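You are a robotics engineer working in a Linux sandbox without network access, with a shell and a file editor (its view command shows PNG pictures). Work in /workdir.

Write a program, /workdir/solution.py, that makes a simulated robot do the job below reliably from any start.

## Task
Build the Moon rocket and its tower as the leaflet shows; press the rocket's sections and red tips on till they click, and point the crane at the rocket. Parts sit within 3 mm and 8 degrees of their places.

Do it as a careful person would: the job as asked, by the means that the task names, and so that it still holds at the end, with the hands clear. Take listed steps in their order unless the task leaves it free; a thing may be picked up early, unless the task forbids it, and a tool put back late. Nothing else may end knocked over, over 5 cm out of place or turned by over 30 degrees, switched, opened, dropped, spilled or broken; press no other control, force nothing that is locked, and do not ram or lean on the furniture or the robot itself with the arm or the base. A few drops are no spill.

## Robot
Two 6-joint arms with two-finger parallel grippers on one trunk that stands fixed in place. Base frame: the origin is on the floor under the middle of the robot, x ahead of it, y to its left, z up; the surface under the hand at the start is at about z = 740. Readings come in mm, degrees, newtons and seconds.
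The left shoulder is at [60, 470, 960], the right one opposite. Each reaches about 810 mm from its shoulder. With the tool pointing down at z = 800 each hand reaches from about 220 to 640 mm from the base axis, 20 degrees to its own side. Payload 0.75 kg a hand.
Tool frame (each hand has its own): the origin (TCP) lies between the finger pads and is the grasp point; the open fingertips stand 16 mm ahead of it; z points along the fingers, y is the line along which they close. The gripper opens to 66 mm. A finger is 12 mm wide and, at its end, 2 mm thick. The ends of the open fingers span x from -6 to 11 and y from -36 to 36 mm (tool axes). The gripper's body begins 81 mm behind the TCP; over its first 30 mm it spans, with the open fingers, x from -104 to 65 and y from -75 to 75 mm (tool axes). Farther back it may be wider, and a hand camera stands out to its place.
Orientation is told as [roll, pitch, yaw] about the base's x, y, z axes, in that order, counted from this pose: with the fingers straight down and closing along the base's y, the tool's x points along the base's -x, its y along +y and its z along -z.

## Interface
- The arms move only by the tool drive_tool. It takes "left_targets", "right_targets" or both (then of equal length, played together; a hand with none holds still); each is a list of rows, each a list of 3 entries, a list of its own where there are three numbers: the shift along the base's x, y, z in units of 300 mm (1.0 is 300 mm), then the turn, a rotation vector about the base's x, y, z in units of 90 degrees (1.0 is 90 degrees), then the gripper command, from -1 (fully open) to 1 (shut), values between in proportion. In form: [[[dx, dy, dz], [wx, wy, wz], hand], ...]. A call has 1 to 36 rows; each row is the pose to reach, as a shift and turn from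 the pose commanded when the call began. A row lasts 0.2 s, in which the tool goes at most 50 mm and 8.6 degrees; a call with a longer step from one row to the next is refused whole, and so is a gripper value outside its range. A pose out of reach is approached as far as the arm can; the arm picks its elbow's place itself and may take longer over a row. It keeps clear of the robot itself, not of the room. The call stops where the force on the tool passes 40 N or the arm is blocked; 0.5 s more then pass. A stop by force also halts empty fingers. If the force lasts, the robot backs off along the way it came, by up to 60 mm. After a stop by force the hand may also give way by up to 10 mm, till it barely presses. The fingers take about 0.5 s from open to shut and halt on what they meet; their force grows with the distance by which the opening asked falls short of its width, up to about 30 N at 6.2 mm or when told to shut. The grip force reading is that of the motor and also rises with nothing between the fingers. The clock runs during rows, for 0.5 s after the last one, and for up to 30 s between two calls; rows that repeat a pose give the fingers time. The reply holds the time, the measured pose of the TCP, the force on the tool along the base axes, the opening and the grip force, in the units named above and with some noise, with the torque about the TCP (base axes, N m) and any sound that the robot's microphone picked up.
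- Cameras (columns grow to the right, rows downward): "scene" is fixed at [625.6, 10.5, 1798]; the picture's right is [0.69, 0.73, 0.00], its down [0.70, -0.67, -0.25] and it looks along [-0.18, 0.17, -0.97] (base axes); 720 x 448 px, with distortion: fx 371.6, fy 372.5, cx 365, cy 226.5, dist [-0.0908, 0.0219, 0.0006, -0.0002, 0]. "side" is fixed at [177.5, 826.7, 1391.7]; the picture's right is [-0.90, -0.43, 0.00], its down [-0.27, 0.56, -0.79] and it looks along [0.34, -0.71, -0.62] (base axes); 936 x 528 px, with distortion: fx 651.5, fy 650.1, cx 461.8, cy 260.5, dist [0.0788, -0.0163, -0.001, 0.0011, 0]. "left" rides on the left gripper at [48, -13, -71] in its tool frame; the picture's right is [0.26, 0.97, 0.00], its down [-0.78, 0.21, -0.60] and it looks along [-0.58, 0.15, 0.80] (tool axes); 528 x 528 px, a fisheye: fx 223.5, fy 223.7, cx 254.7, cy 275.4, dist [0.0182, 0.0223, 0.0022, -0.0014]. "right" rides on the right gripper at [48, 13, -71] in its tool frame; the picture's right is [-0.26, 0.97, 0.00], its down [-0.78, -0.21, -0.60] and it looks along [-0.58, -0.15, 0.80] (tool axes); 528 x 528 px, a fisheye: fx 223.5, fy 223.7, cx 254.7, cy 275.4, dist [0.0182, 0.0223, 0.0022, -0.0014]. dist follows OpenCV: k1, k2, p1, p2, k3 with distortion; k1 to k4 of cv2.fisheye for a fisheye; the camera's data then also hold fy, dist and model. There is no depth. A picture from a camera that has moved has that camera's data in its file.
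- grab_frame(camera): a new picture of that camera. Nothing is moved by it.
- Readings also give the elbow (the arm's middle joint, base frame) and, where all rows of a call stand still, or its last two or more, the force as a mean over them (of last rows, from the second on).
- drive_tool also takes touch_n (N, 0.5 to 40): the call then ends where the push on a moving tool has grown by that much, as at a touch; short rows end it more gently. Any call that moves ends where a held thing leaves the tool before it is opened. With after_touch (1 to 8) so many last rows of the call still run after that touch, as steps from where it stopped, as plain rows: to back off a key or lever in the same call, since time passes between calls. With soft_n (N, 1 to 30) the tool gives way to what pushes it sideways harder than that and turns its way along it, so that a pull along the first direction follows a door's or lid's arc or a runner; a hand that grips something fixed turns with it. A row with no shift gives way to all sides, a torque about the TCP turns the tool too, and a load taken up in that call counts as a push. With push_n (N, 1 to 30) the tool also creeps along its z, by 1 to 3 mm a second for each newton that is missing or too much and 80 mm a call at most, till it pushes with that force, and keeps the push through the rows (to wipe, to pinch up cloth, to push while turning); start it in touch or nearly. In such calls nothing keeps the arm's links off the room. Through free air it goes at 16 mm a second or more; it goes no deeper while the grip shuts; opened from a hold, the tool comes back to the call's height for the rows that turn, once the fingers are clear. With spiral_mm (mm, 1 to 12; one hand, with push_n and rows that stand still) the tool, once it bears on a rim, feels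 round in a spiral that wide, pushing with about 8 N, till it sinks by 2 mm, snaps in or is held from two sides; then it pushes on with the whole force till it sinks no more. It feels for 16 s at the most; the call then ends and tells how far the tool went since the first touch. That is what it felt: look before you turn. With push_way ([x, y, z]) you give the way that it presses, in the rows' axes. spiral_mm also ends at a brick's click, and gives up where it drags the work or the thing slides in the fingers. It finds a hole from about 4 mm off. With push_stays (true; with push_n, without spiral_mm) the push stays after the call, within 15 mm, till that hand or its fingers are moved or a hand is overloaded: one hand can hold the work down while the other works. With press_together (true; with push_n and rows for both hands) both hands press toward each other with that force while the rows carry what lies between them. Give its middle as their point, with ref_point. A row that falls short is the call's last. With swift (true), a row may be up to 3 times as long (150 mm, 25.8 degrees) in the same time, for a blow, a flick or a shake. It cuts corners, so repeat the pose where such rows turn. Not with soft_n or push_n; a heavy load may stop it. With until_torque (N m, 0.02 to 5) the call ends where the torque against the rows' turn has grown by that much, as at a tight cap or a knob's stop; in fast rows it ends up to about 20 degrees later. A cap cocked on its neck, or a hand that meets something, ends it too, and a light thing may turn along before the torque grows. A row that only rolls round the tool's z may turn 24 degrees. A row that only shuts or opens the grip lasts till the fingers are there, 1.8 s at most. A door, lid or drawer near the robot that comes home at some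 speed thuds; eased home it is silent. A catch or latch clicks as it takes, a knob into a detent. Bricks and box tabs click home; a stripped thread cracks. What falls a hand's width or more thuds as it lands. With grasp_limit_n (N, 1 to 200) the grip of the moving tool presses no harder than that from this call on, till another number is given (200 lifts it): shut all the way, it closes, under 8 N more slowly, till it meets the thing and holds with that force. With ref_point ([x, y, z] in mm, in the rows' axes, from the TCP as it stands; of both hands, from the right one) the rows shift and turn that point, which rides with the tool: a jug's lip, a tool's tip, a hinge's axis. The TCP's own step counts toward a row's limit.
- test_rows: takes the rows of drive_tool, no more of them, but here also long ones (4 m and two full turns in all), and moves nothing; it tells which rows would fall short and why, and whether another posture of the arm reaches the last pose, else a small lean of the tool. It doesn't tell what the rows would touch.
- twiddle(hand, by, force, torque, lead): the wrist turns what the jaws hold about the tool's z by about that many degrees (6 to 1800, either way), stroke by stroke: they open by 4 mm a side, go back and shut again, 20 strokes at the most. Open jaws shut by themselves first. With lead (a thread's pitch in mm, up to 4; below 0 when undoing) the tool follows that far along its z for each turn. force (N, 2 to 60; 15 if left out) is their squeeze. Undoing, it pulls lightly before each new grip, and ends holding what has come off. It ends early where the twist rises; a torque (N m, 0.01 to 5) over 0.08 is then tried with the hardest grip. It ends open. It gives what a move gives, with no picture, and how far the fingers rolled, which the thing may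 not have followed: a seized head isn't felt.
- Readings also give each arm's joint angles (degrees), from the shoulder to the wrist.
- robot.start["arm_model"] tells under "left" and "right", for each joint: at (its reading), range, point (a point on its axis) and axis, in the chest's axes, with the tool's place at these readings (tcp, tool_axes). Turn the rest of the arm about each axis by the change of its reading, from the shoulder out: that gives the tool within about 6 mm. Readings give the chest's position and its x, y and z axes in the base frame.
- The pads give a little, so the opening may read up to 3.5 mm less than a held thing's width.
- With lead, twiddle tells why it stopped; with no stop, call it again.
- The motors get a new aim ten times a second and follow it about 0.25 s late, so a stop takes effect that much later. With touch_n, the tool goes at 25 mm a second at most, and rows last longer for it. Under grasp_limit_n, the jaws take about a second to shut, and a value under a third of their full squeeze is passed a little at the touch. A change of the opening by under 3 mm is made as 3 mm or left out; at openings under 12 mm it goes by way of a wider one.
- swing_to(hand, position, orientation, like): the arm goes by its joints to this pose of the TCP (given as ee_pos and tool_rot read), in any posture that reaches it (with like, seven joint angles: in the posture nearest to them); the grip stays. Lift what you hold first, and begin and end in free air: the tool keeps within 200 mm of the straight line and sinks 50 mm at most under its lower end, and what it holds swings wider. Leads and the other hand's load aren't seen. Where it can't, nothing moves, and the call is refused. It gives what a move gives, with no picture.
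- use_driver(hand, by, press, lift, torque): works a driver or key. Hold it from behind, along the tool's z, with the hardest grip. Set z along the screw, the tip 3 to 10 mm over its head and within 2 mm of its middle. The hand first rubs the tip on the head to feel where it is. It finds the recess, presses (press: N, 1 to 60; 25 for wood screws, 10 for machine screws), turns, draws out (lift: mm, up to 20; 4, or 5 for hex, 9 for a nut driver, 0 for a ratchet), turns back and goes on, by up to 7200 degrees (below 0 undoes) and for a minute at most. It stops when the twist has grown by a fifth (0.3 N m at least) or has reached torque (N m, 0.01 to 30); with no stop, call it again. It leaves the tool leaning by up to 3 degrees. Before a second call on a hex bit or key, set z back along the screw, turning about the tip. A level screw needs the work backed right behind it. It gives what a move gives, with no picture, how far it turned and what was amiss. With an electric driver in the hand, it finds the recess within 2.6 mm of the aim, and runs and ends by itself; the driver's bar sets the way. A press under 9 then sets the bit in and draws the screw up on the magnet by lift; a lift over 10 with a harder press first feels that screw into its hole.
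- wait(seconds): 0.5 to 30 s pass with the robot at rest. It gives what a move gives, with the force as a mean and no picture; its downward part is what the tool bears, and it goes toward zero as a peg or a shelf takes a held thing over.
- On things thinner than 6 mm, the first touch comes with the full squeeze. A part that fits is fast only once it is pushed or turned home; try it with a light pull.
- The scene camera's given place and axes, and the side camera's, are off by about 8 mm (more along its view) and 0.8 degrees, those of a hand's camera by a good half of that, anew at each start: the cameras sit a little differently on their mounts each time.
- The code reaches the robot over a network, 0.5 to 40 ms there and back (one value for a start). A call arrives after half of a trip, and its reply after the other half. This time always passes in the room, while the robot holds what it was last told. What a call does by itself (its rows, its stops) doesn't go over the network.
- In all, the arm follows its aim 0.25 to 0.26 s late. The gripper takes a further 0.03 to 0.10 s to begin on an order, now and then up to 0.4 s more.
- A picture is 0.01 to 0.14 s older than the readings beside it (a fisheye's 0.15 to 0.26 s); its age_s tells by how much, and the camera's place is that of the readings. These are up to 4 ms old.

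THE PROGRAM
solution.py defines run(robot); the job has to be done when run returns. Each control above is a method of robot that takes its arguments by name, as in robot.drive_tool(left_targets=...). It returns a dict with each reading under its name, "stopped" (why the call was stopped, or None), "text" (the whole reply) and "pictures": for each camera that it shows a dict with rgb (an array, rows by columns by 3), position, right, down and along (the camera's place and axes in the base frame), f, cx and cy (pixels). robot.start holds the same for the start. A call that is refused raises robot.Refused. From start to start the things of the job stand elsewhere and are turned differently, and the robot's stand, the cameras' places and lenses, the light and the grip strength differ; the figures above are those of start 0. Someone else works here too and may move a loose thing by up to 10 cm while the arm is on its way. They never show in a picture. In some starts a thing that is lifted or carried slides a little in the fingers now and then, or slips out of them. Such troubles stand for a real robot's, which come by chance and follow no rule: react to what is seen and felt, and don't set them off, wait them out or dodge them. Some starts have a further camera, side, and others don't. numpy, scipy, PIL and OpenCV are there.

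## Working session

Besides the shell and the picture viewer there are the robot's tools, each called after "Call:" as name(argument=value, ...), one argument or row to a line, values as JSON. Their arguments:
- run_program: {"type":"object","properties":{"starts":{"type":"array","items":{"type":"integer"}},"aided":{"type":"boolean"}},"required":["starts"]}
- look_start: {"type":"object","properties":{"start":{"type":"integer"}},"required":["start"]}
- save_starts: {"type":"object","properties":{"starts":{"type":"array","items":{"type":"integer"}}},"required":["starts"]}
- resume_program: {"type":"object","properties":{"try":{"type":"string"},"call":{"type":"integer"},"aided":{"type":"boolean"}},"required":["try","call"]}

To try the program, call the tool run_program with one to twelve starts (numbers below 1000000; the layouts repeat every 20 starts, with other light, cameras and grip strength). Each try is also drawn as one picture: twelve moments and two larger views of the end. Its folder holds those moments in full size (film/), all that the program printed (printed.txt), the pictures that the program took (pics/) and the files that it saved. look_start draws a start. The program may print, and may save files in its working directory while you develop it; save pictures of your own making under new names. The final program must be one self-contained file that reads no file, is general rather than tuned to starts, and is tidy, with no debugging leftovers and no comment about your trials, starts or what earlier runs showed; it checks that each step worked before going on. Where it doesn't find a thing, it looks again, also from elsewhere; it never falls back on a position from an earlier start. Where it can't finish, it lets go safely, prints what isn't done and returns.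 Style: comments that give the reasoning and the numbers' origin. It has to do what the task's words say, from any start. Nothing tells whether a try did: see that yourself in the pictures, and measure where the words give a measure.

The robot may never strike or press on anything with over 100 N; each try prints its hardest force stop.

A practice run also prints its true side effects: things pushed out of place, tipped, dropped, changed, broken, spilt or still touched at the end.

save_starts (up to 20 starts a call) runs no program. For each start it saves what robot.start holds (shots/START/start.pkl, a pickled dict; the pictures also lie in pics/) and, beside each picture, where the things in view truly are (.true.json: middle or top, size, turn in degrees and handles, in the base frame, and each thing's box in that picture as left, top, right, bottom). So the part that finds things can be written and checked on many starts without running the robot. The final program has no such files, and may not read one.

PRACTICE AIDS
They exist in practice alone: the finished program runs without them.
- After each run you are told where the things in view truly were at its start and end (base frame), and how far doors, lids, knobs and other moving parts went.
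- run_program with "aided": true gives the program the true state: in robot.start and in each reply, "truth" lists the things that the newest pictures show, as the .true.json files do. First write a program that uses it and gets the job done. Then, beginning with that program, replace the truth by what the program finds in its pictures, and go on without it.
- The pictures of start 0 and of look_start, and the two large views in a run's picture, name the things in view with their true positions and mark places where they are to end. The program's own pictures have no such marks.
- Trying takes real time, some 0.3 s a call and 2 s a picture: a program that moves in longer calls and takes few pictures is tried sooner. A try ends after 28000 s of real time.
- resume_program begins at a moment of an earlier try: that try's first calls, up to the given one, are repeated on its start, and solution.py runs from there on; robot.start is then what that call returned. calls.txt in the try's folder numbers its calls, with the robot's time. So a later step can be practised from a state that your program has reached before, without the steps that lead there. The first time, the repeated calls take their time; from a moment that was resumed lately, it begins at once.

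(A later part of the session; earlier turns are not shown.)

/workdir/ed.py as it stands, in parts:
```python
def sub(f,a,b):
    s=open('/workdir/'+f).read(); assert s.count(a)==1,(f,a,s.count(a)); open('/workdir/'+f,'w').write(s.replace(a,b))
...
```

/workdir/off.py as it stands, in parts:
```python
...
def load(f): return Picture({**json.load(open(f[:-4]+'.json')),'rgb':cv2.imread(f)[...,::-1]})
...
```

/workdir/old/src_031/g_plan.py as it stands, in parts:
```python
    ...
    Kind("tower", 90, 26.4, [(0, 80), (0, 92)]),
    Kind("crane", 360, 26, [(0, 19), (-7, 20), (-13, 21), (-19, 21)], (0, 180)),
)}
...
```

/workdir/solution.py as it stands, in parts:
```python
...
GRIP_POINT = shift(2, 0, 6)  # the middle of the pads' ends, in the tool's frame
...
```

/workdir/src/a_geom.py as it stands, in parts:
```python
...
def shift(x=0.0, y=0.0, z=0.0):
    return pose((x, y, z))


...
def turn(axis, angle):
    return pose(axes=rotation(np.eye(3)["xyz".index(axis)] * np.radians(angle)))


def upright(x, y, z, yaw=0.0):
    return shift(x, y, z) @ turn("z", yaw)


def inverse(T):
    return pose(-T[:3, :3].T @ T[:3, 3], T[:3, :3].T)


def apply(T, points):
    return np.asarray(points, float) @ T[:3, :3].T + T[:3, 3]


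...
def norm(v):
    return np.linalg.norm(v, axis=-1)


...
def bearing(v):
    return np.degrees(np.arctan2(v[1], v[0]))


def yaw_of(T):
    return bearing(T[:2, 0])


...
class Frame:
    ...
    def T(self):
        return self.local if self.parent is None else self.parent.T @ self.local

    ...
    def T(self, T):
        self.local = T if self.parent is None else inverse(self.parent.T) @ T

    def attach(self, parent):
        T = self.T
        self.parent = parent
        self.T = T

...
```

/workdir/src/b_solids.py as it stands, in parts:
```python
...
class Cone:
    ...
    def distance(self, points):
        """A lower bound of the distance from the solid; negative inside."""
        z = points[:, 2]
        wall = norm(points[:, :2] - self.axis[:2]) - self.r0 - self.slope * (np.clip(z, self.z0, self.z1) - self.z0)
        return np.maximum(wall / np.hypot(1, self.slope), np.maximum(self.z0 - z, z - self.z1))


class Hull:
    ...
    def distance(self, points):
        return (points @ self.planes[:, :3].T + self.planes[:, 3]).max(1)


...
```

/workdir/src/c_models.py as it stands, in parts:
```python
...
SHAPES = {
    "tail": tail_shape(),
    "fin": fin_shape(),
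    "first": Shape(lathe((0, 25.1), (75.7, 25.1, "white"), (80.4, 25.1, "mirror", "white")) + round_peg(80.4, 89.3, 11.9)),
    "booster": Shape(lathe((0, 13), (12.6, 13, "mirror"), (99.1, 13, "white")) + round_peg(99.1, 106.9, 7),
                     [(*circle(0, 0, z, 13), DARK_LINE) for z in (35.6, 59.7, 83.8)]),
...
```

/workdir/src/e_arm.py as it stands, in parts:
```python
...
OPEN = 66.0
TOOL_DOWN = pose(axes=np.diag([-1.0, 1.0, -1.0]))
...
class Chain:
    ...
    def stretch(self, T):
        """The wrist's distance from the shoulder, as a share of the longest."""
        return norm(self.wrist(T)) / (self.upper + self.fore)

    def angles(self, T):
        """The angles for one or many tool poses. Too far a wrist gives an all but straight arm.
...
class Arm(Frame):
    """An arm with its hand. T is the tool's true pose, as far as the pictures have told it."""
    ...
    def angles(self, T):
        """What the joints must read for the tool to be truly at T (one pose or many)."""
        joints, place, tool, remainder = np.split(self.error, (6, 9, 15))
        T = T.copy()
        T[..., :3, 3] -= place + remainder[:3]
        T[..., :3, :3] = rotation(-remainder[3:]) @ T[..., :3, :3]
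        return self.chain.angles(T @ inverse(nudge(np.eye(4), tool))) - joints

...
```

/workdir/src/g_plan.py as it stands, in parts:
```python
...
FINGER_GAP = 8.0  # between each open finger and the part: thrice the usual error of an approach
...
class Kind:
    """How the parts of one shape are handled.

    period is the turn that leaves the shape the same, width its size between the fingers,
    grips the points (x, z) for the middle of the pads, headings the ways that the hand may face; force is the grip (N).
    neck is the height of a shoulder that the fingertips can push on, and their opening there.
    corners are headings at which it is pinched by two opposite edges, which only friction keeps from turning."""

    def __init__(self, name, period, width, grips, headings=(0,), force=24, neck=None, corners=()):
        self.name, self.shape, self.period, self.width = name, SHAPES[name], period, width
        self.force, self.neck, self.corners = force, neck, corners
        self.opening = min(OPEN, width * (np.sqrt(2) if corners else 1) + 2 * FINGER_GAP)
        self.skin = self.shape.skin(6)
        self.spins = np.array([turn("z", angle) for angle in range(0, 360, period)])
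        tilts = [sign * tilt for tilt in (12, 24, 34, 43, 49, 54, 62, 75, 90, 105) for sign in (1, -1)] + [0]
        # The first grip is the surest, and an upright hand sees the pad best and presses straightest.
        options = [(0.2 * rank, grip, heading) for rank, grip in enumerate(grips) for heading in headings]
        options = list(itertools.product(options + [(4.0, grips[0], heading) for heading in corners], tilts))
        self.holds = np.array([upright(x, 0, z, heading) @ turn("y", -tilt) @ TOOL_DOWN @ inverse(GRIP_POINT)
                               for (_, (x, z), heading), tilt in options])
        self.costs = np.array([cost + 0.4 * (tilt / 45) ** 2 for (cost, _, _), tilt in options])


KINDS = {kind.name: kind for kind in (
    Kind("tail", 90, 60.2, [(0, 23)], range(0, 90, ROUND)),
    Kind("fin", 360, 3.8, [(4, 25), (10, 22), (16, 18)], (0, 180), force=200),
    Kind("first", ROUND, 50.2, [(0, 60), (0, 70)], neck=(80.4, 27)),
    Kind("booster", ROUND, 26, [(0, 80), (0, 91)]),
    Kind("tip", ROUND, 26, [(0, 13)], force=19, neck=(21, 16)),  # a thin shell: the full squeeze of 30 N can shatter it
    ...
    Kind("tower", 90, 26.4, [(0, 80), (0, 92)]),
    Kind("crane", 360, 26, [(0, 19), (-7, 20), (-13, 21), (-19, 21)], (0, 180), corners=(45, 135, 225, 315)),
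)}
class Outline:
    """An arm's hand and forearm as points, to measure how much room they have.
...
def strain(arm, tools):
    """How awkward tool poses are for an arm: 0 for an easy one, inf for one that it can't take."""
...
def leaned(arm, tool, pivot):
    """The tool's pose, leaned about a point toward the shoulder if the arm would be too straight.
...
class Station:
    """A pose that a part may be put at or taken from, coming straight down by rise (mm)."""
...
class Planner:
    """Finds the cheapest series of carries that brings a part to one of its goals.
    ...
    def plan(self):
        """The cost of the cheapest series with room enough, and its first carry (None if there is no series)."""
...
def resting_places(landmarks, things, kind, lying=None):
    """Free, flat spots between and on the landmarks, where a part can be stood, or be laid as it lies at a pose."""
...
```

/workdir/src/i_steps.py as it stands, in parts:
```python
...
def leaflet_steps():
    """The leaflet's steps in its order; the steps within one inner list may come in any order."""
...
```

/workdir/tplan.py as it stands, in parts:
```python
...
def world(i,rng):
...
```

```bash
cd /workdir; cat src/a_geom.py src/b_solids.py; cat tplan.py; cat off.py; cat ed.py; cat pr.py
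```

```text
import collections
import contextlib
import functools
import itertools

import cv2
import numpy as np
from scipy.ndimage import gaussian_filter1d
from scipy.optimize import least_squares
from scipy.spatial import ConvexHull
from scipy.spatial.transform import Rotation


# ------------------------------------------------------------------ poses
# A pose is a 4 x 4 matrix; lengths are in mm, angles in degrees unless noted.

def pose(place=(0, 0, 0), axes=None):
    T = np.eye(4)
    T[:3, 3] = place
    if axes is not None:
        T[:3, :3] = axes
    return T


def shift(x=0.0, y=0.0, z=0.0):
    return pose((x, y, z))


def rotation(vector):
    """The matrix of a rotation vector in radians."""
    return cv2.Rodrigues(np.asarray(vector, float))[0]


def rotation_vector(matrix):
    return Rotation.from_matrix(matrix).as_rotvec()


def turn(axis, angle):
    return pose(axes=rotation(np.eye(3)["xyz".index(axis)] * np.radians(angle)))


def upright(x, y, z, yaw=0.0):
    return shift(x, y, z) @ turn("z", yaw)


def inverse(T):
    return pose(-T[:3, :3].T @ T[:3, 3], T[:3, :3].T)


def apply(T, points):
    return np.asarray(points, float) @ T[:3, :3].T + T[:3, 3]


def nudge(T, step):
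    """Shifts a pose by step[:3] and turns it about its origin by step[3:] (radians, outer axes)."""
    return pose(T[:3, 3] + step[:3], rotation(step[3:]) @ T[:3, :3])


def gap(T, U):
    """The step that nudges T onto U."""
    return np.r_[U[:3, 3] - T[:3, 3], rotation_vector(U[:3, :3] @ T[:3, :3].T)]


def norm(v):
    return np.linalg.norm(v, axis=-1)


def unit(v):
    return v / (norm(v)[..., None] + 1e-12)


def bearing(v):
    return np.degrees(np.arctan2(v[1], v[0]))


def yaw_of(T):
    return bearing(T[:2, 0])


def lean_of(T):
    return np.degrees(np.arccos(np.clip(T[2, 2], -1, 1)))


def wrap(angle, period=360.0):
    return (angle + period / 2) % period - period / 2


def spread(x=0.0, y=0.0, z=0.0, roll=0.0, pitch=0.0, yaw=0.0):
    """Standard deviations (mm, degrees) as a matrix whose columns are the free steps of a pose."""
    sigma = np.r_[x, y, z, np.radians([roll, pitch, yaw])]
    return np.diag(sigma)[:, sigma > 0]


def spread_about(pivot, T, *sigmas):
    """The spread of a pose T that may shift along and turn about the axes of another pose."""
    steps = np.kron(np.eye(2), pivot[:3, :3]) @ spread(*sigmas)
    steps[:3] += np.cross(steps[3:].T, T[:3, 3] - pivot[:3, 3]).T
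    return steps


class Frame:
    """Something with a pose T, which may ride on a parent."""

    def __init__(self, T, parent=None):
        self.parent = parent
        self.T = T

    @property
    def T(self):
        return self.local if self.parent is None else self.parent.T @ self.local

    @T.setter
    def T(self, T):
        self.local = T if self.parent is None else inverse(self.parent.T) @ T

    def attach(self, parent):
        T = self.T
        self.parent = parent
        self.T = T

    def rides(self, other):
        return self is other or (self.parent is not None and self.parent.rides(other))
# ------------------------------------------------------------------ solids
# Things are modelled as convex solids. Rays cast at them tell which edges a
# camera sees and what colours lie on both sides of each edge.

# Typical colours (RGB) in the pictures, and how far a picture may differ from them: red plastic is
# glossy, bare metal mirrors its surroundings, and past the table anything may be behind an edge.
PAINTS = {
    "wood": (215, 183, 138, 1.3), "green": (110, 145, 112, 1), "blue": (92, 122, 165, 1),
    "grey": (152, 155, 152, 1), "slate": (92, 91, 88, 1.3), "white": (220, 216, 195, 1),
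    "black": (45, 44, 42, 2), "red": (165, 62, 46, 2), "orange": (200, 112, 50, 1.5),
    "yellow": (220, 188, 72, 1.3), "steel": (190, 190, 185, 1.5), "mirror": (120, 120, 115, 3),
    "hand": (32, 29, 24, 1.5), "slot": (60, 65, 60, 2), "lattice": (110, 52, 46, 2),
    "unknown": (170, 160, 145, 3),
}
PAINT = {name: index for index, name in enumerate(PAINTS)}
PAINT_LOG = np.log(np.array([paint[:3] for paint in PAINTS.values()]) + 6)
PAINT_SLACK = np.array([paint[3] for paint in PAINTS.values()], float)
# Highlights bleach a strong colour, so the stronger a hue is the more it varies.
HUE_SLACK = 0.1 * PAINT_SLACK + 0.45 * norm(PAINT_LOG - PAINT_LOG.mean(1, keepdims=True))
STEP, DARK_LINE, YELLOW_LINE = range(3)


def segment(a, b, spacing=1.5):
    """Points along a straight edge, with their tangents."""
    a, b = np.asarray(a, float), np.asarray(b, float)
    count = max(1, int(round(norm(b - a) / spacing)))
    along = (np.arange(count)[:, None] + 0.5) / count
    return a + along * (b - a), np.tile(unit(b - a), (count, 1))


def circle(x, y, z, radius, spacing=1.5):
    count = max(12, 4 * int(round(radius * np.pi / 2 / spacing)))
    angle = (np.arange(count) + 0.5) * 2 * np.pi / count
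    cos, sin = np.cos(angle), np.sin(angle)
    return np.c_[x + radius * cos, y + radius * sin, z + 0 * cos], np.c_[-sin, cos, 0 * cos]


class Cone:
    """An upright cylinder or cone frustum."""

    def __init__(self, z0, z1, r0, r1, paint, top=None, x=0.0, y=0.0):
        self.z0, self.z1, self.r0, self.r1 = z0, z1, r0, r1
        self.slope = (r1 - r0) / (z1 - z0)
        self.axis = np.array([x, y, 0.0])
        self.paint, self.top = PAINT[paint], PAINT[top or paint]
        self.creases = [circle(x, y, z0, r0), circle(x, y, z1, r1)]
        self.corners = np.vstack([points for points, _ in self.creases])

    def edges(self, eye):
        x, y, z = eye - self.axis
        cos = (self.r0 + self.slope * (z - self.z0)) / (np.hypot(x, y) + 1e-9)
        if abs(cos) >= 1:
            return self.creases
        angles = np.arctan2(y, x) + np.array([-1, 1]) * np.arccos(cos)
        return self.creases + [
            segment(self.axis + (self.r0 * c, self.r0 * s, self.z0), self.axis + (self.r1 * c, self.r1 * s, self.z1))
            for c, s in zip(np.cos(angles), np.sin(angles))]

    def hit(self, eye, rays):
        """Distance (inf for a miss), surface normal and paint where each ray enters."""
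        eye = eye - self.axis
        dz = np.where(abs(rays[:, 2]) < 1e-9, 1e-9, rays[:, 2])
        ends = np.sort(np.c_[(self.z0 - eye[2]) / dz, (self.z1 - eye[2]) / dz])
        radius, growth = self.r0 + self.slope * (eye[2] - self.z0), self.slope * dz
        a = rays[:, 0] ** 2 + rays[:, 1] ** 2 - growth ** 2 + 1e-12
        b = rays[:, :2] @ eye[:2] - radius * growth
        square = b * b - a * (eye[:2] @ eye[:2] - radius ** 2)
        root = np.sqrt(np.maximum(square, 0))
        # A ray steeper than the wall (a < 0) crosses it only once.
        enter = np.where((a > 0) | (growth > 0), (-b - root) / a, -np.inf)
        leave = np.where((a > 0) | (growth < 0), (-b + root) / a, np.inf)
        flat = ends[:, 0] > enter
        depth = np.maximum(enter, ends[:, 0])
        normal = np.c_[unit(eye[:2] + depth[:, None] * rays[:, :2]), np.full(len(rays), -self.slope)]
        normal = np.where(flat[:, None], np.outer(-np.sign(dz), (0, 0, 1)), unit(normal))
        met = (square > 0) & (depth > 0) & (depth < np.minimum(leave, ends[:, 1]))
        return np.where(met, depth, np.inf), normal, np.where(flat, self.top, self.paint)

    def distance(self, points):
        """A lower bound of the distance from the solid; negative inside."""
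        z = points[:, 2]
        wall = norm(points[:, :2] - self.axis[:2]) - self.r0 - self.slope * (np.clip(z, self.z0, self.z1) - self.z0)
        return np.maximum(wall / np.hypot(1, self.slope), np.maximum(self.z0 - z, z - self.z1))


class Hull:
    """The convex hull of some corners."""

    def __init__(self, corners, paint, top=None):
        self.corners = np.array(corners, float)
        hull = ConvexHull(self.corners)
        self.planes = hull.equations[np.unique(hull.equations.round(5), axis=0, return_index=True)[1]]
        self.paints = np.where(self.planes[:, 2] > 0.7, PAINT[top or paint], PAINT[paint])
        creases = {tuple(sorted(np.delete(face, k)))
                   for i, face in enumerate(hull.simplices) for k, j in enumerate(hull.neighbors[i])
                   if hull.equations[i, :3] @ hull.equations[j, :3] < 0.999}
        self.creases = [segment(*self.corners[list(pair)]) for pair in sorted(creases)]

    def edges(self, eye):
        return self.creases

    def hit(self, eye, rays):
        height = self.planes[:, :3] @ eye + self.planes[:, 3]
        rate = rays @ self.planes[:, :3].T + 1e-12
        cross = -height / rate
        enter = np.where(rate < 0, cross, -np.inf)
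        face, depth = enter.argmax(1), enter.max(1)
        met = (depth > 0) & (depth < np.where(rate > 0, cross, np.inf).min(1))
        return np.where(met, depth, np.inf), self.planes[face, :3], self.paints[face]

    def distance(self, points):
        return (points @ self.planes[:, :3].T + self.planes[:, 3]).max(1)


def box(x0, x1, y0, y1, z0, z1, paint, top=None, yaw=0.0):
    return Hull(apply(turn("z", yaw), list(itertools.product((x0, x1), (y0, y1), (z0, z1)))), paint, top)


def lathe(*rings):
    """Cones through rings (z, radius, paint of the wall below this ring[, paint of its top])."""
    return [Cone(low[0], high[0], low[1], high[1], *high[2:])
            for low, high in zip(rings, rings[1:]) if high[0] > low[0]]


class Shape:
    """Solids, and painted lines on them as (points, tangents, kind).

    Of a rounded shape only the outline counts, since its own creases show no sharp edges.
    doubt is how far (mm) an edge of the true thing may seem to lie from the model's."""

    def __init__(self, solids, lines=(), rounded=False, doubt=0.1):
        self.solids, self.lines, self.rounded, self.doubt = solids, list(lines), rounded, doubt
        corners = np.vstack([solid.corners for solid in solids])
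        self.low, self.high = corners.min(0), corners.max(0)
        self.middle = (self.low + self.high) / 2
        self.radius, self.radius_xy = norm(corners - self.middle).max(), norm(corners[:, :2]).max()

    def distance(self, points):
        return np.min([solid.distance(points) for solid in self.solids], axis=0)

    def skin(self, spacing):
        """Points that cover the surface, about spacing apart."""
        found = []
        for solid in self.solids:
            ranges = zip(solid.corners.min(0), solid.corners.max(0))
            grid = np.array(list(itertools.product(*(np.linspace(a, b, 2 + int((b - a) / spacing)) for a, b in ranges))))
            depth = solid.distance(grid)
            found.append(grid[(depth < 0.01) & (depth > -0.7 * spacing)])
            found += [points[::int(spacing / 1.5)] for points, _ in solid.creases]
        found = np.vstack(found)
        return found[np.unique(np.round(found * 1.5 / spacing), axis=0, return_index=True)[1]]


class Body(Frame):
    """A shape at a pose."""

    def __init__(self, name, shape, T, parent=None):
        super().__init__(T, parent)
        self.name, self.shape = name, shape

    def distance(self, points):
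        return self.shape.distance(apply(inverse(self.T), points))


def cast(bodies, eye, rays):
    """For each ray the first thing met: distance, body index (-1: the table or beyond), normal, paint."""
    table = np.where(rays[:, 2] < -1e-3, (TABLE_Z - eye[2]) / np.minimum(rays[:, 2], -1e-3), 1e4)
    depth, index = table + 2, np.full(len(rays), -1)
    normal = np.tile((0.0, 0.0, 1.0), (len(rays), 1))
    paint = np.where(table < 450, PAINT["wood"], PAINT["unknown"])
    for i, body in enumerate(bodies):
        T = body.T
        local_eye, axes, middle = apply(inverse(T), eye), T[:3, :3], apply(T, body.shape.middle) - eye
        near = np.flatnonzero(middle @ middle - np.maximum(rays @ middle, 0) ** 2 < body.shape.radius ** 2)
        local_rays = rays[near] @ axes
        for solid in body.shape.solids if len(near) else ():
            d, n, p = solid.hit(local_eye, local_rays)
            first = d < depth[near]
            at = near[first]
            depth[at], index[at], normal[at], paint[at] = d[first], i, n[first] @ axes.T, p[first]
    return depth, index, normal, paint


from lib import *
from truth import things
KEY={'tail section':'tail','red tail fin':'fin','first stage':'first','strap-on booster':'booster','black interstage ring':'ring','second stage':'second','third stage':'third','silver capsule':'capsule','tower section':'tower','yellow crane':'crane'}
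def world(i,rng):
    TT=things(i); g=lambda n:[t for t in TT if n in t['name']]
    tr=g('pad')[0]; pad=Body('pad',pad_shape(),upright(*tr['centre'][:2],740,tr['yaw']))
    a=g('first')[0]; b=g('second')[0]
    trays=[Body('green',tray_shape('green'),upright(*a['centre'][:2],740,a['yaw']+90)@shift(-92,-62)),Body('blue',tray_shape('blue'),upright(*b['centre'][:2],740,b['yaw']+90)@shift(-92,-62))]
    parts=[]
    rel={'tail':[(0,66,-90)],'fin':[(x,y,-90) for x in(-108,-67) for y in(48,-48)],'first':[(92,62,0)],'booster':[(95,-13,0),(95,-73,0)],'tip':[(3,-13,0),(3,-73,0)],
         'ring':[(-92,62,0)],'second':[(92,62,0)],'third':[(0,70,0)],'capsule':[(-92,-12,0)],'escape':[(-92,-76,0)],'tower':[(95,-15,0),(95,-75,0)]}
    for k,l in rel.items():
        for x,y,yaw in l: parts.append(Body(k,SHAPES[k],trays[k not in('tail','fin','first','booster','tip')].T@upright(x,y,4,yaw)))
    c=g('crane'); parts.append(Body('crane',SHAPES['crane'],upright(*c[0]['centre'][:2],744,c[0]['yaw'])))
    t=[p for p in parts if p.name=='tip'][rng.integers(2)]; t.T=t.T@upright(0,0,13,rng.uniform(0,360))@turn('y',95)@shift(0,0,-13)
    return pad,trays,parts
if __name__=='__main__':
  for i in map(int,sys.argv[1:]):
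    s=pickle.load(open(f'shots/{i}/start.pkl','rb')); arms=[Arm(h,s) for h in('left','right')]; O=[Outline(a) for a in arms]
    pad,trays,parts=world(i,np.random.default_rng(i)); loose=list(parts); out=[]; t0=time.time()
    for group in leaflet_steps():
        for _ in group:
            todo=[st for st in group if st.part is None]; k=KINDS[todo[0].name]
            c=[p for p in loose if p.name==k.name]; c=[p for p in c if lean_of(p.T)>30] or c
            goals=[Station((st.base.part if st.base else pad).T@st.local,st.entry+8,st) for st in todo]
            R=[]
            for p in c[:2]:
                rests=resting_places([pad]+trays,[x for x in [pad]+parts if x is not p],k)
                P=Planner(O,p,goals,rests,[pad]+trays+parts); R.append((*P.plan(),p,P))
            cost,leg,p,P=min(R,key=lambda r:r[0])
            if leg is None: out.append(k.name+':FAIL'); st=todo[0]
            else:
                st=P.stations[P.series[-1][0]].step
                out.append('%s:%.1f'%(k.name[:4],cost-4)+''.join('%s%+d'%('LR'[a],round(bearing([-k.holds[h][2,2],(k.holds[h][:3,2]@np.cross(k.holds[h][:3,1],(0,0,1)))]))) for _,a,h,_ in P.series[::2])+('' if P.tested.sum()<300 else '#%d'%P.tested.sum()))
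            st.part=p; p.T=(st.base.part if st.base else pad).T@st.local; loose.remove(p)
    print(i,'%.0fs'%(time.time()-t0),' '.join(out),flush=True)
from lib import *
def loadlog(run): return pickle.load(open(f'/workdir/runs/{run}/log.pkl','rb'))
def pic(l): p=Picture(l['pic']); p.T=l['T']; return p
def rect(p,T,x0,x1,z0,z1,s=5,face=True,gamma=.7,grid=10,y=0,plan=False):
    """picture on the plane through T's z axis that faces the camera (or its xz plane)"""
    if face: e=apply(inverse(T),p.T[:3,3]); T=T@turn('z',bearing(e)+90)
    X,Z=np.meshgrid(np.arange(x0,x1,1/s),np.arange(z1,z0,-1/s))
    uv=p.project(apply(T,np.stack([X,Z,X*0+y] if plan else [X,X*0+y,Z],-1))).astype(np.float32)
    im=cv2.remap(p.rgb[...,::-1],uv[...,0],uv[...,1],cv2.INTER_CUBIC); im=(255*np.clip(im/255,0,1)**gamma).astype(np.uint8)
    for x in range(-(-x0//grid)*grid,x1,grid):
        u=int((x-x0)*s); cv2.putText(im,str(x),(u-8,10),0,.35,(0,255,255))
        for z in range(-(-z0//grid)*grid,z1,grid): cv2.drawMarker(im,(u,int((z1-z)*s)),(255,255,0),0,4)
    for z in range(-(-z0//grid)*grid,z1,grid): cv2.putText(im,str(z),(0,int((z1-z)*s)+3),0,.35,(0,255,255))
    return im
import json
def loadrun(run):
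    """log entries with their pictures (matched by the camera's position, in order)"""
    L=pickle.load(open(f'/workdir/runs/{run}/log.pkl','rb'))
    J=[(f,json.load(open(f))) for f in sorted(glob.glob(f'/workdir/runs/{run}/pics/*.json'),key=lambda f:int(f.split('/')[-1].split('_')[0])) if not f.endswith('true.json')]
    J=[(f,j) for f,j in J if 'position' in j and ('left' in f.split('/')[-1] or 'right' in f.split('/')[-1])]; k=0
    for l in L:
        for i in list(range(k,len(J)))+list(range(k)):
            if norm(np.array(J[i][1]['position'])-l['pic']['position'])<.06: l['file']=J[i][0][:-5]+'.png'; k=i; break
        else: l['file']=None
    return L
def getpic(l):
    p=Picture({**l['pic'],'rgb':cv2.imread(l['file'])[...,::-1]}); p.T=l['T']; return p
def shape_of(n): return SHAPES[n] if n in SHAPES else pad_shape() if n=='pad' else tray_shape(n.split()[0])
def scene_of(l):
    B=[Body(n,shape_of(n),T) for n,T,h in l['bodies']]
    F=[Body('finger',s,l['tool']@shift(0,side*l['width']/2,0)) for side in (-1,1) for s in finger_shapes(side)]
    return B,F
def at(L,call): return min(L,key=lambda l:abs(l['call']-call))
def crop(p,E,body,sup=None,size=420,m=25,plain=False):
    px=p.project(apply(body.T,np.vstack([s.corners for s in body.shape.solids]))); c=(px.min(0)+px.max(0))/2; r=int((px.max(0)-px.min(0)).max()/2+m)
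    x0,y0=int(np.clip(c[0]-r,0,max(0,528-2*r))),int(np.clip(c[1]-r,0,max(0,528-2*r))); s=size/(2*r)
    im=cv2.resize((255*(p.rgb[y0:y0+2*r,x0:x0+2*r,::-1]/255)**.8).astype(np.uint8),(size,size),interpolation=cv2.INTER_CUBIC)
    if E is not None and not plain:
        E.place()
        for i,(u,v) in enumerate(E.pixels):
            col=(255,255,0) if sup is None else ((0,255,0) if sup[i]>.15 else (255,0,255))
            if E.weight[i]<1: col=tuple(c*.6 for c in col)
            cv2.circle(im,(int((u-x0+.5)*s*16-8),int((v-y0+.5)*s*16-8)),20,col,-1,cv2.LINE_AA,4)
    return im
def grid(ims,n,f='v/a.png'):
    ims=list(ims); ims+=[ims[0]*0]*(-len(ims)%n)
    cv2.imwrite('/workdir/'+f,np.vstack([np.hstack(ims[i:i+n]) for i in range(0,len(ims),n)]))
def load(f): return Picture({**json.load(open(f[:-4]+'.json')),'rgb':cv2.imread(f)[...,::-1]})
def gmap(v,n):
    g=v.gain[PAINT[n]].reshape(v.size); return (np.dstack([np.maximum(-g,0)*.6,np.maximum(g,0),np.maximum(g,0)])*255).astype(np.uint8)
def show(L,call,names=None,size=528):
    l=at(L,call); p=getpic(l); B,F=scene_of(l); p.fingers=F
    W=[b for b in B if names is None or any(b.name.startswith(n) for n in names)]
    E=Edges(p,B,W); sup=agreement(E.search(3),np.zeros(len(E.owner)),0.7)[1]
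    im=overlay(p,E,sup,s=size/528) if size!=528 else overlay(p,E,sup,s=1)
    cv2.putText(im,str(l['call']),(4,14),0,.5,(0,255,255)); return im
def showc(L,call,name,near=None,size=380,m=25,plain=False,also=()):
    l=at(L,call); p=getpic(l); B,F=scene_of(l); p.fingers=F
    C=[b for b in B if b.name==name]; b=min(C,key=lambda b:norm(b.T[:2,3]-(l['tool'][:2,3] if near is None else near)))
    E=Edges(p,B,[b]+[x for x in B if x.name in also]); sup=agreement(E.search(3),np.zeros(len(E.owner)),0.7)[1] if len(E.owner) else None
    im=crop(p,E,b,sup,size,m,plain); cv2.putText(im,str(l['call']),(4,14),0,.5,(0,255,255)); return im
def sub(f,a,b):
    s=open('/workdir/'+f).read(); assert s.count(a)==1,(f,a,s.count(a)); open('/workdir/'+f,'w').write(s.replace(a,b))
def between(f,a,b,new):
    """replaces from a up to (not including) b; b=None: to the end"""
    s=open('/workdir/'+f).read(); assert s.count(a)==1,(f,a,s.count(a)); i=s.index(a); j=len(s) if b is None else s.index(b,i+1); open('/workdir/'+f,'w').write(s[:i]+new+s[j:])
"""per part: presses as force(height|stray)"""
import re,sys
for run in sys.argv[2:]:
    print('==',run); cur=None; out=[]
    for l in open(f'runs/{run}/log.txt'):
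        if 'TAKE' in l:
            if cur: out.append(cur)
            w=l.split(); cur=w[0]+' '+w[3]+re.search(r'tilt (\S+)',l).group(1)+('' if 'to [' not in l else '(relay)')+':'
        elif cur is None: continue
        elif 'heard' in l: cur+=' <%s>'%re.search(r'heard[^\']*',l).group(0)[7:30]
        elif 'stopped' in l: cur+=' STOP'
        elif 'PRESS_HOME' in l: cur+=' SH'
        elif 'MISHAP' in l: cur+=' MISHAP'
        elif 'stir' in l: cur+=' s'
        elif 'bear' in l:
            m=re.search(r'bear (\d+).*off \[([^\]]*)\]',l); p=[float(x) for x in m.group(2).split()]
            if len(cur)<330: cur+=' %s(%.1f|%.1f)'%(m.group(1),p[2],(p[0]**2+p[1]**2)**.5)
    out.append(cur)
    for c in out:
        if c and re.search(sys.argv[1],c) and not c.endswith(':'): print(c)
```

```bash
cd /workdir; export OMP_NUM_THREADS=1; cat lib.py; cat truth.py; python - <<'E'
from ed import *
f='src/g_plan.py'
sub(f,'''    neck is the height of a shoulder that the fingertips can push on, and their opening there.
    corners are headings at which it is pinched by two opposite edges, which only friction keeps from turning."""

    def __init__(self, name, period, width, grips, headings=(0,), force=24, neck=None, corners=()):
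        self.name, self.shape, self.period, self.width = name, SHAPES[name], period, width
        self.force, self.neck, self.corners = force, neck, corners
        self.opening = min(OPEN, width * (np.sqrt(2) if corners else 1) + 2 * FINGER_GAP)
''','''    neck is the height of a shoulder that the fingertips can push on, and their opening there."""

    def __init__(self, name, period, width, grips, headings=(0,), force=24, neck=None):
        self.name, self.shape, self.period, self.width = name, SHAPES[name], period, width
        self.force, self.neck = force, neck
        self.opening = min(OPEN, width + 2 * FINGER_GAP)
''')
sub(f,'''        options = list(itertools.product(options + [(4.0, grips[0], heading) for heading in corners], tilts))
''','''        options = list(itertools.product(options, tilts))
''')
sub(f,''', (0, 180), corners=(45, 135, 225, 315)),''',''', (0, 180)),''')
E
cat > t4.py <<'E'
from tplan import *
i=int(sys.argv[1])
s=pickle.load(open(f'shots/{i}/start.pkl','rb')); arms=[Arm(h,s) for h in('left','right')]; O=[Outline(a) for a in arms]
print(arms[0].chain.upper,arms[0].chain.fore,arms[0].chain.hand,[a.chain.shoulder for a in arms])
pad,trays,parts=world(i,np.random.default_rng(i)); P0=pad.T
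print('pad',P0[:3,3],yaw_of(P0),[(t.T[:2,3].round(),round(yaw_of(t.T))) for t in trays])
loose=list(parts)
for group in leaflet_steps():
  for st in group:
    p=[p for p in loose if p.name==st.name][0]
    if st.name=='crane': crane=p; cs=st; break
    st.part=p; p.attach(st.base.part if st.base else pad); p.local=st.local; loose.remove(p)
for yaw in (-20,-10,0,10,20):
  row=[]
  for dx,dy in [(0,0)]+[(35*np.cos(a),35*np.sin(a)) for a in np.arange(8)*np.pi/4]:
    pad.T=shift(dx,dy)@P0@turn('z',yaw)
    goals=[Station(cs.base.part.T@cs.local,cs.entry+8,cs)]
    rests=resting_places([pad]+trays,[x for x in [pad]+parts if x is not crane],KINDS['crane'])
    P=Planner(O,crane,goals,rests,[pad]+trays+parts); c,leg=P.plan()
    clear=min(t.distance(apply(pad.T,pad.shape.solids[0].corners*(1,1,0)+(0,0,3))).min() for t in trays)
    row.append('%5.1f%s(%2.0f)'%(c-4,''.join('LR'[a] for _,a,h,_ in P.series[::2]) if leg else '',clear))
  print(yaw,*row,flush=True)
E
time python t4.py 4
```

```text
import glob,pickle,sys,time
for _f in sorted(glob.glob('/workdir/src/*.py')): exec(compile(open(_f).read(),_f,'exec'))
np.set_printoptions(precision=2,suppress=True,linewidth=200)
from mont import mont,zoom
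def overlay(pic,edges,support=None,s=2,box=None,gamma=.8):
    x0,y0,x1,y1=box or (0,0,pic.rgb.shape[1],pic.rgb.shape[0])
    x0,y0=max(0,int(x0)),max(0,int(y0)); x1,y1=int(x1),int(y1)
    im=zoom(pic.rgb[...,::-1].astype(np.uint8),(x0,y0,x1,y1),s,gamma,0)
    edges.place()
    for i,(u,v) in enumerate(edges.pixels):
        col=(255,255,0) if support is None else ((0,255,0) if support[i]>.15 else (255,0,255))
        if edges.weight[i]<1: col=tuple(c*.6 for c in col)
        cv2.circle(im,(int((u-x0+.5)*s*16-8),int((v-y0+.5)*s*16-8)),int(14 if s<3 else 18),col,-1,cv2.LINE_AA,4)
    return im
import json,glob
def things(i):
    T={}
    for f in glob.glob(f'/workdir/shots/{i}/pics/*.true.json'):
        for t in json.load(open(f))['things']:
            T[(t['name'],tuple(t['centre']))]=t
    return [T[k] for k in sorted(T)]
305.8357402266778 300.0322316018731 199.74856695355794 [array([ 59.9, 470. , 960.1]), array([  59.9, -470. ,  960.1])]
pad [494.  20. 740.] 128.0 [(array([540., 283.]), 0), (array([ 582., -266.]), 2)]
-20   7.5RR(22)   inf(22)   inf(-1)  12.1RR(-1)   6.6RR(-1)   3.6R(22)   3.2R(26)   6.2RR(14)  10.6RR(24)
-10   inf(18)   inf(18)   inf(-1)   7.7RL(-1)   8.1RL(-1)   8.5RL(18)  10.8RR(21)   inf(10)   inf(19)
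0   inf(18)   inf(18)   inf(-1)   7.4RL(-1)   6.7RL(-1)   8.4RL(18)   inf(20)   inf( 9)   inf(18)
10   inf(22)   inf(22)   inf(-1)   7.6RL(-1)   6.6RL(-1)   8.3RL(22)   inf(23)   inf(12)   inf(21)
20   inf(30)   inf(30)   inf( 5)   7.6RL(-1)   7.4RL( 5)   8.3RL(30)   inf(30)   inf(19)   inf(29)
real	0m42.036s
user	0m39.593s
sys	0m1.964s
```

```bash
cd /workdir; export OMP_NUM_THREADS=1; cat > t5.py <<'E'
from tplan import *
i=4
s=pickle.load(open(f'shots/{i}/start.pkl','rb')); arms=[Arm(h,s) for h in('left','right')]; O=[Outline(a) for a in arms]
pad,trays,parts=world(i,np.random.default_rng(i)); P0=pad.T
loose=list(parts)
for group in leaflet_steps():
  for st in group:
    p=[p for p in loose if p.name==st.name][0]
    if st.name=='crane': crane=p; cs=st; break
    st.part=p; p.attach(st.base.part if st.base else pad); p.local=st.local; loose.remove(p)
G=cs.base.part.T@cs.local
print(G[:3,3],[norm((G[:3,3]-a.chain.shoulder)[:2]) for a in arms],[bearing(G[:3,3]-a.chain.shoulder)-yaw_of(G) for a in arms])
for k,o in enumerate(O):
 for x,z in ((-19,21),(0,19),(7,19),(25,25),(35,25),(50,25)):
  for heading in (0,180):
    row=[]
    for tilt in (-105,-90,-75,-62,-54,-49,-43,-34,-24,-12,0,12,24,34,43,49,54,62,75,90,105):
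      tool=G@upright(x,0,z,heading)@turn('y',-tilt)@TOOL_DOWN@inverse(GRIP_POINT)
      t2=shift(0,0,20)@tool
      st_=o.arm.chain.stretch(t2)
      if st_<1.03:
        room=o.room(o.arm.angles(leaned(o.arm,shift(0,0,3)@tool,G[:3,3])),42,[pad]+[p for p in parts if p is not crane])
        if room>-0.6: row.append('%d:%.3f/%.1f/%.1f'%(tilt,st_,room,strain(o.arm,t2)))
    print('LR'[k],x,heading,*row)
E
python t5.py
```

```text
[540.17 -39.1  962.4 ] [np.float64(699.8909435292644), np.float64(645.2424479029074)] [np.float64(-174.66888344227328), np.float64(-86.1017560187075)]
L -19 0 -49:0.974/-0.5/inf -43:1.005/-0.4/inf
L -19 180 43:1.011/0.4/inf 49:0.980/0.3/1.8 54:0.955/0.1/0.6 62:0.920/-0.1/1.0 75:0.876/-0.3/inf
L 0 0 -62:0.885/-0.3/2.1 -54:0.919/-0.3/inf -49:0.943/-0.3/inf -43:0.975/-0.2/inf -34:1.024/-0.1/inf
L 0 180 43:0.981/-0.2/1.9 49:0.949/-0.4/0.4 54:0.924/-0.4/0.1 62:0.889/-0.4/1.6
L 7 0 -62:0.873/-0.5/2.3 -54:0.908/-0.3/inf -49:0.932/-0.1/inf -43:0.964/-0.1/inf -34:1.014/-0.1/inf
L 7 180 34:1.020/-0.4/inf 43:0.970/-0.4/1.2 49:0.938/-0.5/0.2 54:0.913/-0.5/0.1 62:0.878/-0.6/1.9
L 25 0 -90:0.780/-0.6/inf -75:0.804/-0.4/inf -62:0.848/-0.6/inf -54:0.883/-0.3/inf -49:0.908/-0.2/inf -43:0.939/-0.3/inf -34:0.989/0.3/inf
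L 25 180 34:0.996/-0.2/9.9 43:0.945/-0.3/0.3 49:0.913/-0.2/0.0 54:0.888/-0.4/0.1 62:0.852/-0.5/2.2
L 35 0 -90:0.764/-0.5/inf -75:0.788/-0.5/inf -62:0.832/-0.4/inf -54:0.868/-0.2/0.7 -49:0.892/-0.3/inf -43:0.924/-0.4/inf -34:0.974/-0.0/inf
L 35 180 34:0.981/-0.2/1.9 43:0.930/-0.3/0.1 49:0.898/-0.3/0.0 54:0.873/-0.3/0.3 62:0.837/-0.4/inf 75:0.791/-0.5/inf
L 50 0 -90:0.740/-0.3/inf -75:0.764/-0.1/3.3 -62:0.809/-0.3/inf -54:0.844/-0.4/0.9 -49:0.869/-0.3/inf -43:0.901/-0.2/inf -34:0.951/-0.1/inf -24:1.010/-0.1/inf
L 50 180 24:1.016/-0.1/inf 34:0.958/-0.1/0.7 43:0.907/-0.2/0.0 49:0.875/-0.2/0.0 54:0.850/-0.3/0.5 62:0.813/-0.2/inf 75:0.767/-0.1/3.7 90:0.740/-0.5/inf
R -19 0
R -19 180
R 0 0
R 0 180
R 7 0
R 7 180
R 25 0
R 25 180
R 35 0
R 35 180
R 50 0
R 50 180
```

```bash
cd /workdir; export OMP_NUM_THREADS=1; (python tplan.py 0 1 2 3 4 5 6 7 8 9 > /tmp/a.txt &  python tplan.py 10 11 12 13 14 15 16 17 18 19 > /tmp/b.txt; wait); cat /tmp/a.txt /tmp/b.txt
```

```text
0 6s tail:0.2L+12 fin:0.2L+0 fin:0.9L+24 fin:5.7L-24 fin:7.7L+12 firs:0.2L+24 boos:0.1L+12 boos:1.5L+24 tip:1.3L-49 tip:0.6L-34 ring:0.3L+34 seco:5.4R-43L+24 thir:1.5L+43 caps:2.2L+49 esca:4.3R+0L+34 towe:2.8R-62 towe:3.2R+75 cran:4.3R+12L+24
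1 5s tail:0.0L+0 fin:0.1L+0 fin:0.2L-12 fin:0.2L+0 fin:0.3L+12 firs:0.0L+12 boos:0.0L+0 boos:0.1L+12 tip:1.3L+62 tip:0.1L+12 ring:0.4R+24 seco:0.3R+24 thir:0.5R+24 caps:0.5R-34 esca:0.6R-34 towe:0.9R-43 towe:1.1R-49 cran:6.3R-12L+34
2 5s tail:0.0L+0 fin:0.1L+0 fin:0.2L+0 fin:0.2L+0 fin:0.3L-12 firs:0.0L+0 boos:0.0L+0 boos:0.0L+12 tip:2.3L-54 tip:0.2L+12 ring:0.4L+34 seco:0.5R+34 thir:0.7R+43 caps:0.7R+43 esca:0.8R+43 towe:1.0R+34 towe:0.5R+34 cran:5.3R+0L+34
3 5s tail:0.4L+24 fin:0.3L+12 fin:1.3R+43 fin:4.0L+0R+0 fin:4.4L+0R+12 firs:0.3L+24 boos:0.0L+12 boos:1.5L+24 tip:1.4L-49 tip:0.6L-34 ring:0.2R+12 seco:0.2R+12 thir:0.4R-24 caps:0.4R-24 esca:0.5R-34 towe:0.2R+0 towe:0.0R+0 cran:0.1R+0
4 6s tail:0.0L+12 fin:0.2L+0 fin:0.3L-12 fin:0.7L+24 fin:0.9L+24 firs:0.1L+24 boos:0.1L+24 boos:0.4L+24 tip:2.1L-62 tip:0.4L+24 ring:0.9R+43 seco:1.1R-43 thir:0.8R+43 caps:0.8R+49 esca:0.9R+49 towe:0.7R+34 towe:0.5R+34 crane:FAIL
5 7s tail:0.5L+24 fin:0.5L-24 fin:3.1L+34 fin:4.1L+0R+12 fin:4.2L+0R+12 firs:0.5L+34 boos:0.4L+24 boos:4.0L+0R+12 tip:1.8L+75 tip:2.0L+43 ring:0.0R+0 seco:0.0R+0 thir:0.1R+12 caps:0.2R+12 esca:0.3R+12 towe:4.7R+12L-34 towe:2.5R+24 cran:1.4R+34
6 4s tail:0.1L+0 fin:0.2L+0 fin:0.2L+0 fin:0.3L+12 fin:0.4L+12 firs:0.0L+12 boos:0.0L+0 boos:0.4L+24 tip:1.7L-43 tip:0.3L-24 ring:0.7L+34 seco:1.0R+49 thir:1.1R+49 caps:1.0R+54 esca:1.3R+54 towe:0.6R+34 towe:0.7R+34 cran:1.7R-43
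7 8s tail:0.7L+34 fin:0.4L-24 fin:4.1L+0R+0 fin:3.6R+54 fin:4.5L+0R+24 firs:0.6L+34 boos:1.1L+34 boos:4.0L+12R+0 tip:2.0L+75 tip:4.0L+0R+0 ring:0.1R+12 seco:0.3R+24 thir:0.3R+24 caps:0.4R+24 esca:0.5R-34 towe:4.8R+12L-34 towe:4.4R+0L+34 cran:5.9R+43
8 6s tail:0.0L+12 fin:0.1L+0 fin:0.2L+0 fin:0.6L+24 fin:0.6L+12 firs:0.0L+12 boos:0.1L+12 boos:0.6L+24 tip:2.3L+90 tip:0.4L-24 ring:1.0L+34 seco:6.0R-43L+24 thir:2.6R+54 caps:4.2R+12L+24 esca:4.3R+0L+34 towe:4.9R+24L+43 towe:4.9R+34L+34 cran:10.8R+0L+43
9 8s tail:0.0L+0 fin:0.2L+0 fin:0.2L+0 fin:0.2L+12 fin:0.4L+12 firs:0.0L+12 boos:0.1L+0 boos:0.1L+12 tip:1.2L-43 tip:0.2L+12 ring:0.2R+12 seco:0.3R+24 thir:0.3R+24 caps:0.5R-34 esca:0.6R-34 towe:5.0R+0L+34 towe:4.5R+0L+34 cran:7.4R-12L+43
10 5s tail:0.0L+0 fin:0.1L+0 fin:0.1L+0 fin:0.2L+0 fin:0.2L-12 firs:0.0L+0 boos:0.0L+0 boos:0.1L+0 tip:1.1L-49 tip:0.0L+0 ring:0.4L+34 seco:2.2R+54 thir:1.1L+43 caps:2.3L+49 esca:4.0R+0L+12 towe:0.5R+34 towe:0.8R+43 cran:0.9R+43
11 5s tail:0.1L+12 fin:0.2L+0 fin:0.2L-12 fin:0.5L+12 fin:0.6L+12 firs:0.0L+12 boos:0.0L+0 boos:0.4L+24 tip:2.7L-54 tip:0.4L+24 ring:0.9R+43 seco:0.7R+43 thir:0.8R+49 caps:1.0R+49 esca:1.0R+54 towe:0.7R-34 towe:0.7R+34 cran:4.1R+0L+0
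12 5s tail:0.0L+0 fin:0.1L-12 fin:0.2L+0 fin:0.2L-12 fin:2.0L+24 firs:0.0L+0 boos:0.0L+0 boos:0.1L+0 tip:1.2L+62 tip:0.0L+0 ring:0.1L+24 seco:0.6R+34 thir:0.3L+34 caps:0.7L+43 esca:0.9R+49 towe:4.4R+0L+0 towe:4.2R+0L+24 cran:4.6R+0L+24
13 6s tail:0.2L+12 fin:0.3L-12 fin:0.3L+12 fin:1.4L+24 fin:1.8L+24 firs:0.2L+24 boos:0.0L+12 boos:0.8L+24 tip:1.9L+62 tip:0.6L+34 ring:0.8R-34 seco:0.6R+34 thir:0.7R+43 caps:0.8R+43 esca:0.8R+49 towe:0.9R+43 towe:1.1R+49 cran:4.3R+0L+24
14 4s tail:0.0L+0 fin:0.1L-12 fin:0.1L-12 fin:0.2L-12 fin:0.9L-12 firs:0.0L+0 boos:0.0L+0 boos:0.1L+0 tip:2.0L-54 tip:0.0L+0 ring:0.1L+24 seco:1.9R+54 thir:0.3L+34 caps:0.8L+43 esca:4.0R+0L+12 towe:0.3R+24 towe:0.5R+34 cran:0.6R-34
15 8s tail:0.4L+24 fin:0.3L-12 fin:0.8L+34 fin:2.2L+34 fin:4.1L+34 firs:0.2L+24 boos:0.6L+34 boos:4.4L+0R+24 tip:1.9L-75 tip:1.7L+34 ring:0.2R+12 seco:0.2R+24 thir:0.3R+24 caps:0.5R+24 esca:0.5R-34 towe:0.2R+24 towe:0.0R+0 cran:0.3R+0
16 5s tail:0.1L+0 fin:0.2L+0 fin:0.2L+0 fin:0.3L+12 fin:0.4L+12 firs:0.0L+12 boos:0.0L+0 boos:0.3L+24 tip:3.8L-75 tip:0.4L-24 ring:0.3R+24 seco:0.4R+34 thir:0.5R+34 caps:0.6R+34 esca:0.7R+34 towe:1.8R-62 towe:2.5R-62 cran:5.1R-12L+34
17 6s tail:0.7L+34 fin:0.4L-24 fin:4.1L+0R+12 fin:1.9R+43 fin:4.3L-12R+12 firs:0.5L+34 boos:0.1L+24 boos:4.3L+0R+12 tip:1.5L+62 tip:4.1L+49 ring:0.2R+12 seco:0.2R+12 thir:0.4R+24 caps:0.4R-24 esca:0.5R+24 towe:0.1R+0 towe:0.0R+12 cran:1.7R-24
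18 7s tail:0.0L+0 fin:0.1L+0 fin:0.1L+0 fin:0.2L+12 fin:0.2L-12 firs:0.0L+0 boos:0.1L+0 boos:0.1L+12 tip:1.0L-49 tip:0.2L+12 ring:0.4R+24 seco:0.3R+24 thir:0.5R+34 caps:0.6R+34 esca:0.7R+34 towe:4.9R+0L+43 towe:4.2R+75 cran:5.9R-12L+34
19 5s tail:0.0L+0 fin:0.2L-12 fin:0.2L+0 fin:0.2L+0 fin:4.3L-24L+12 firs:0.0L+12 boos:0.0L+0 boos:0.1L+12 tip:1.3L+54 tip:0.3L+12 ring:0.1L+24 seco:1.0R-43 thir:0.3L+34 caps:0.8L+43 esca:0.9R+49 towe:4.3R+0L+24 towe:4.1R+0L+0 cran:4.3R+0L+24
```

```bash
cd /workdir; ls runs/032_start48 | head -20; ls runs/032_start48/film | head -30
```

```text
calls.txt
drv.pkl
film
film.png
log.pkl
log.txt
pics
printed.txt
solution.py
00_0s.png
01_39s.png
02_83s.png
03_172s.png
04_251s.png
05_348s.png
06_533s.png
07_729s.png
08_950s.png
09_1111s.png
10_1303s.png
11_1529s.png
```

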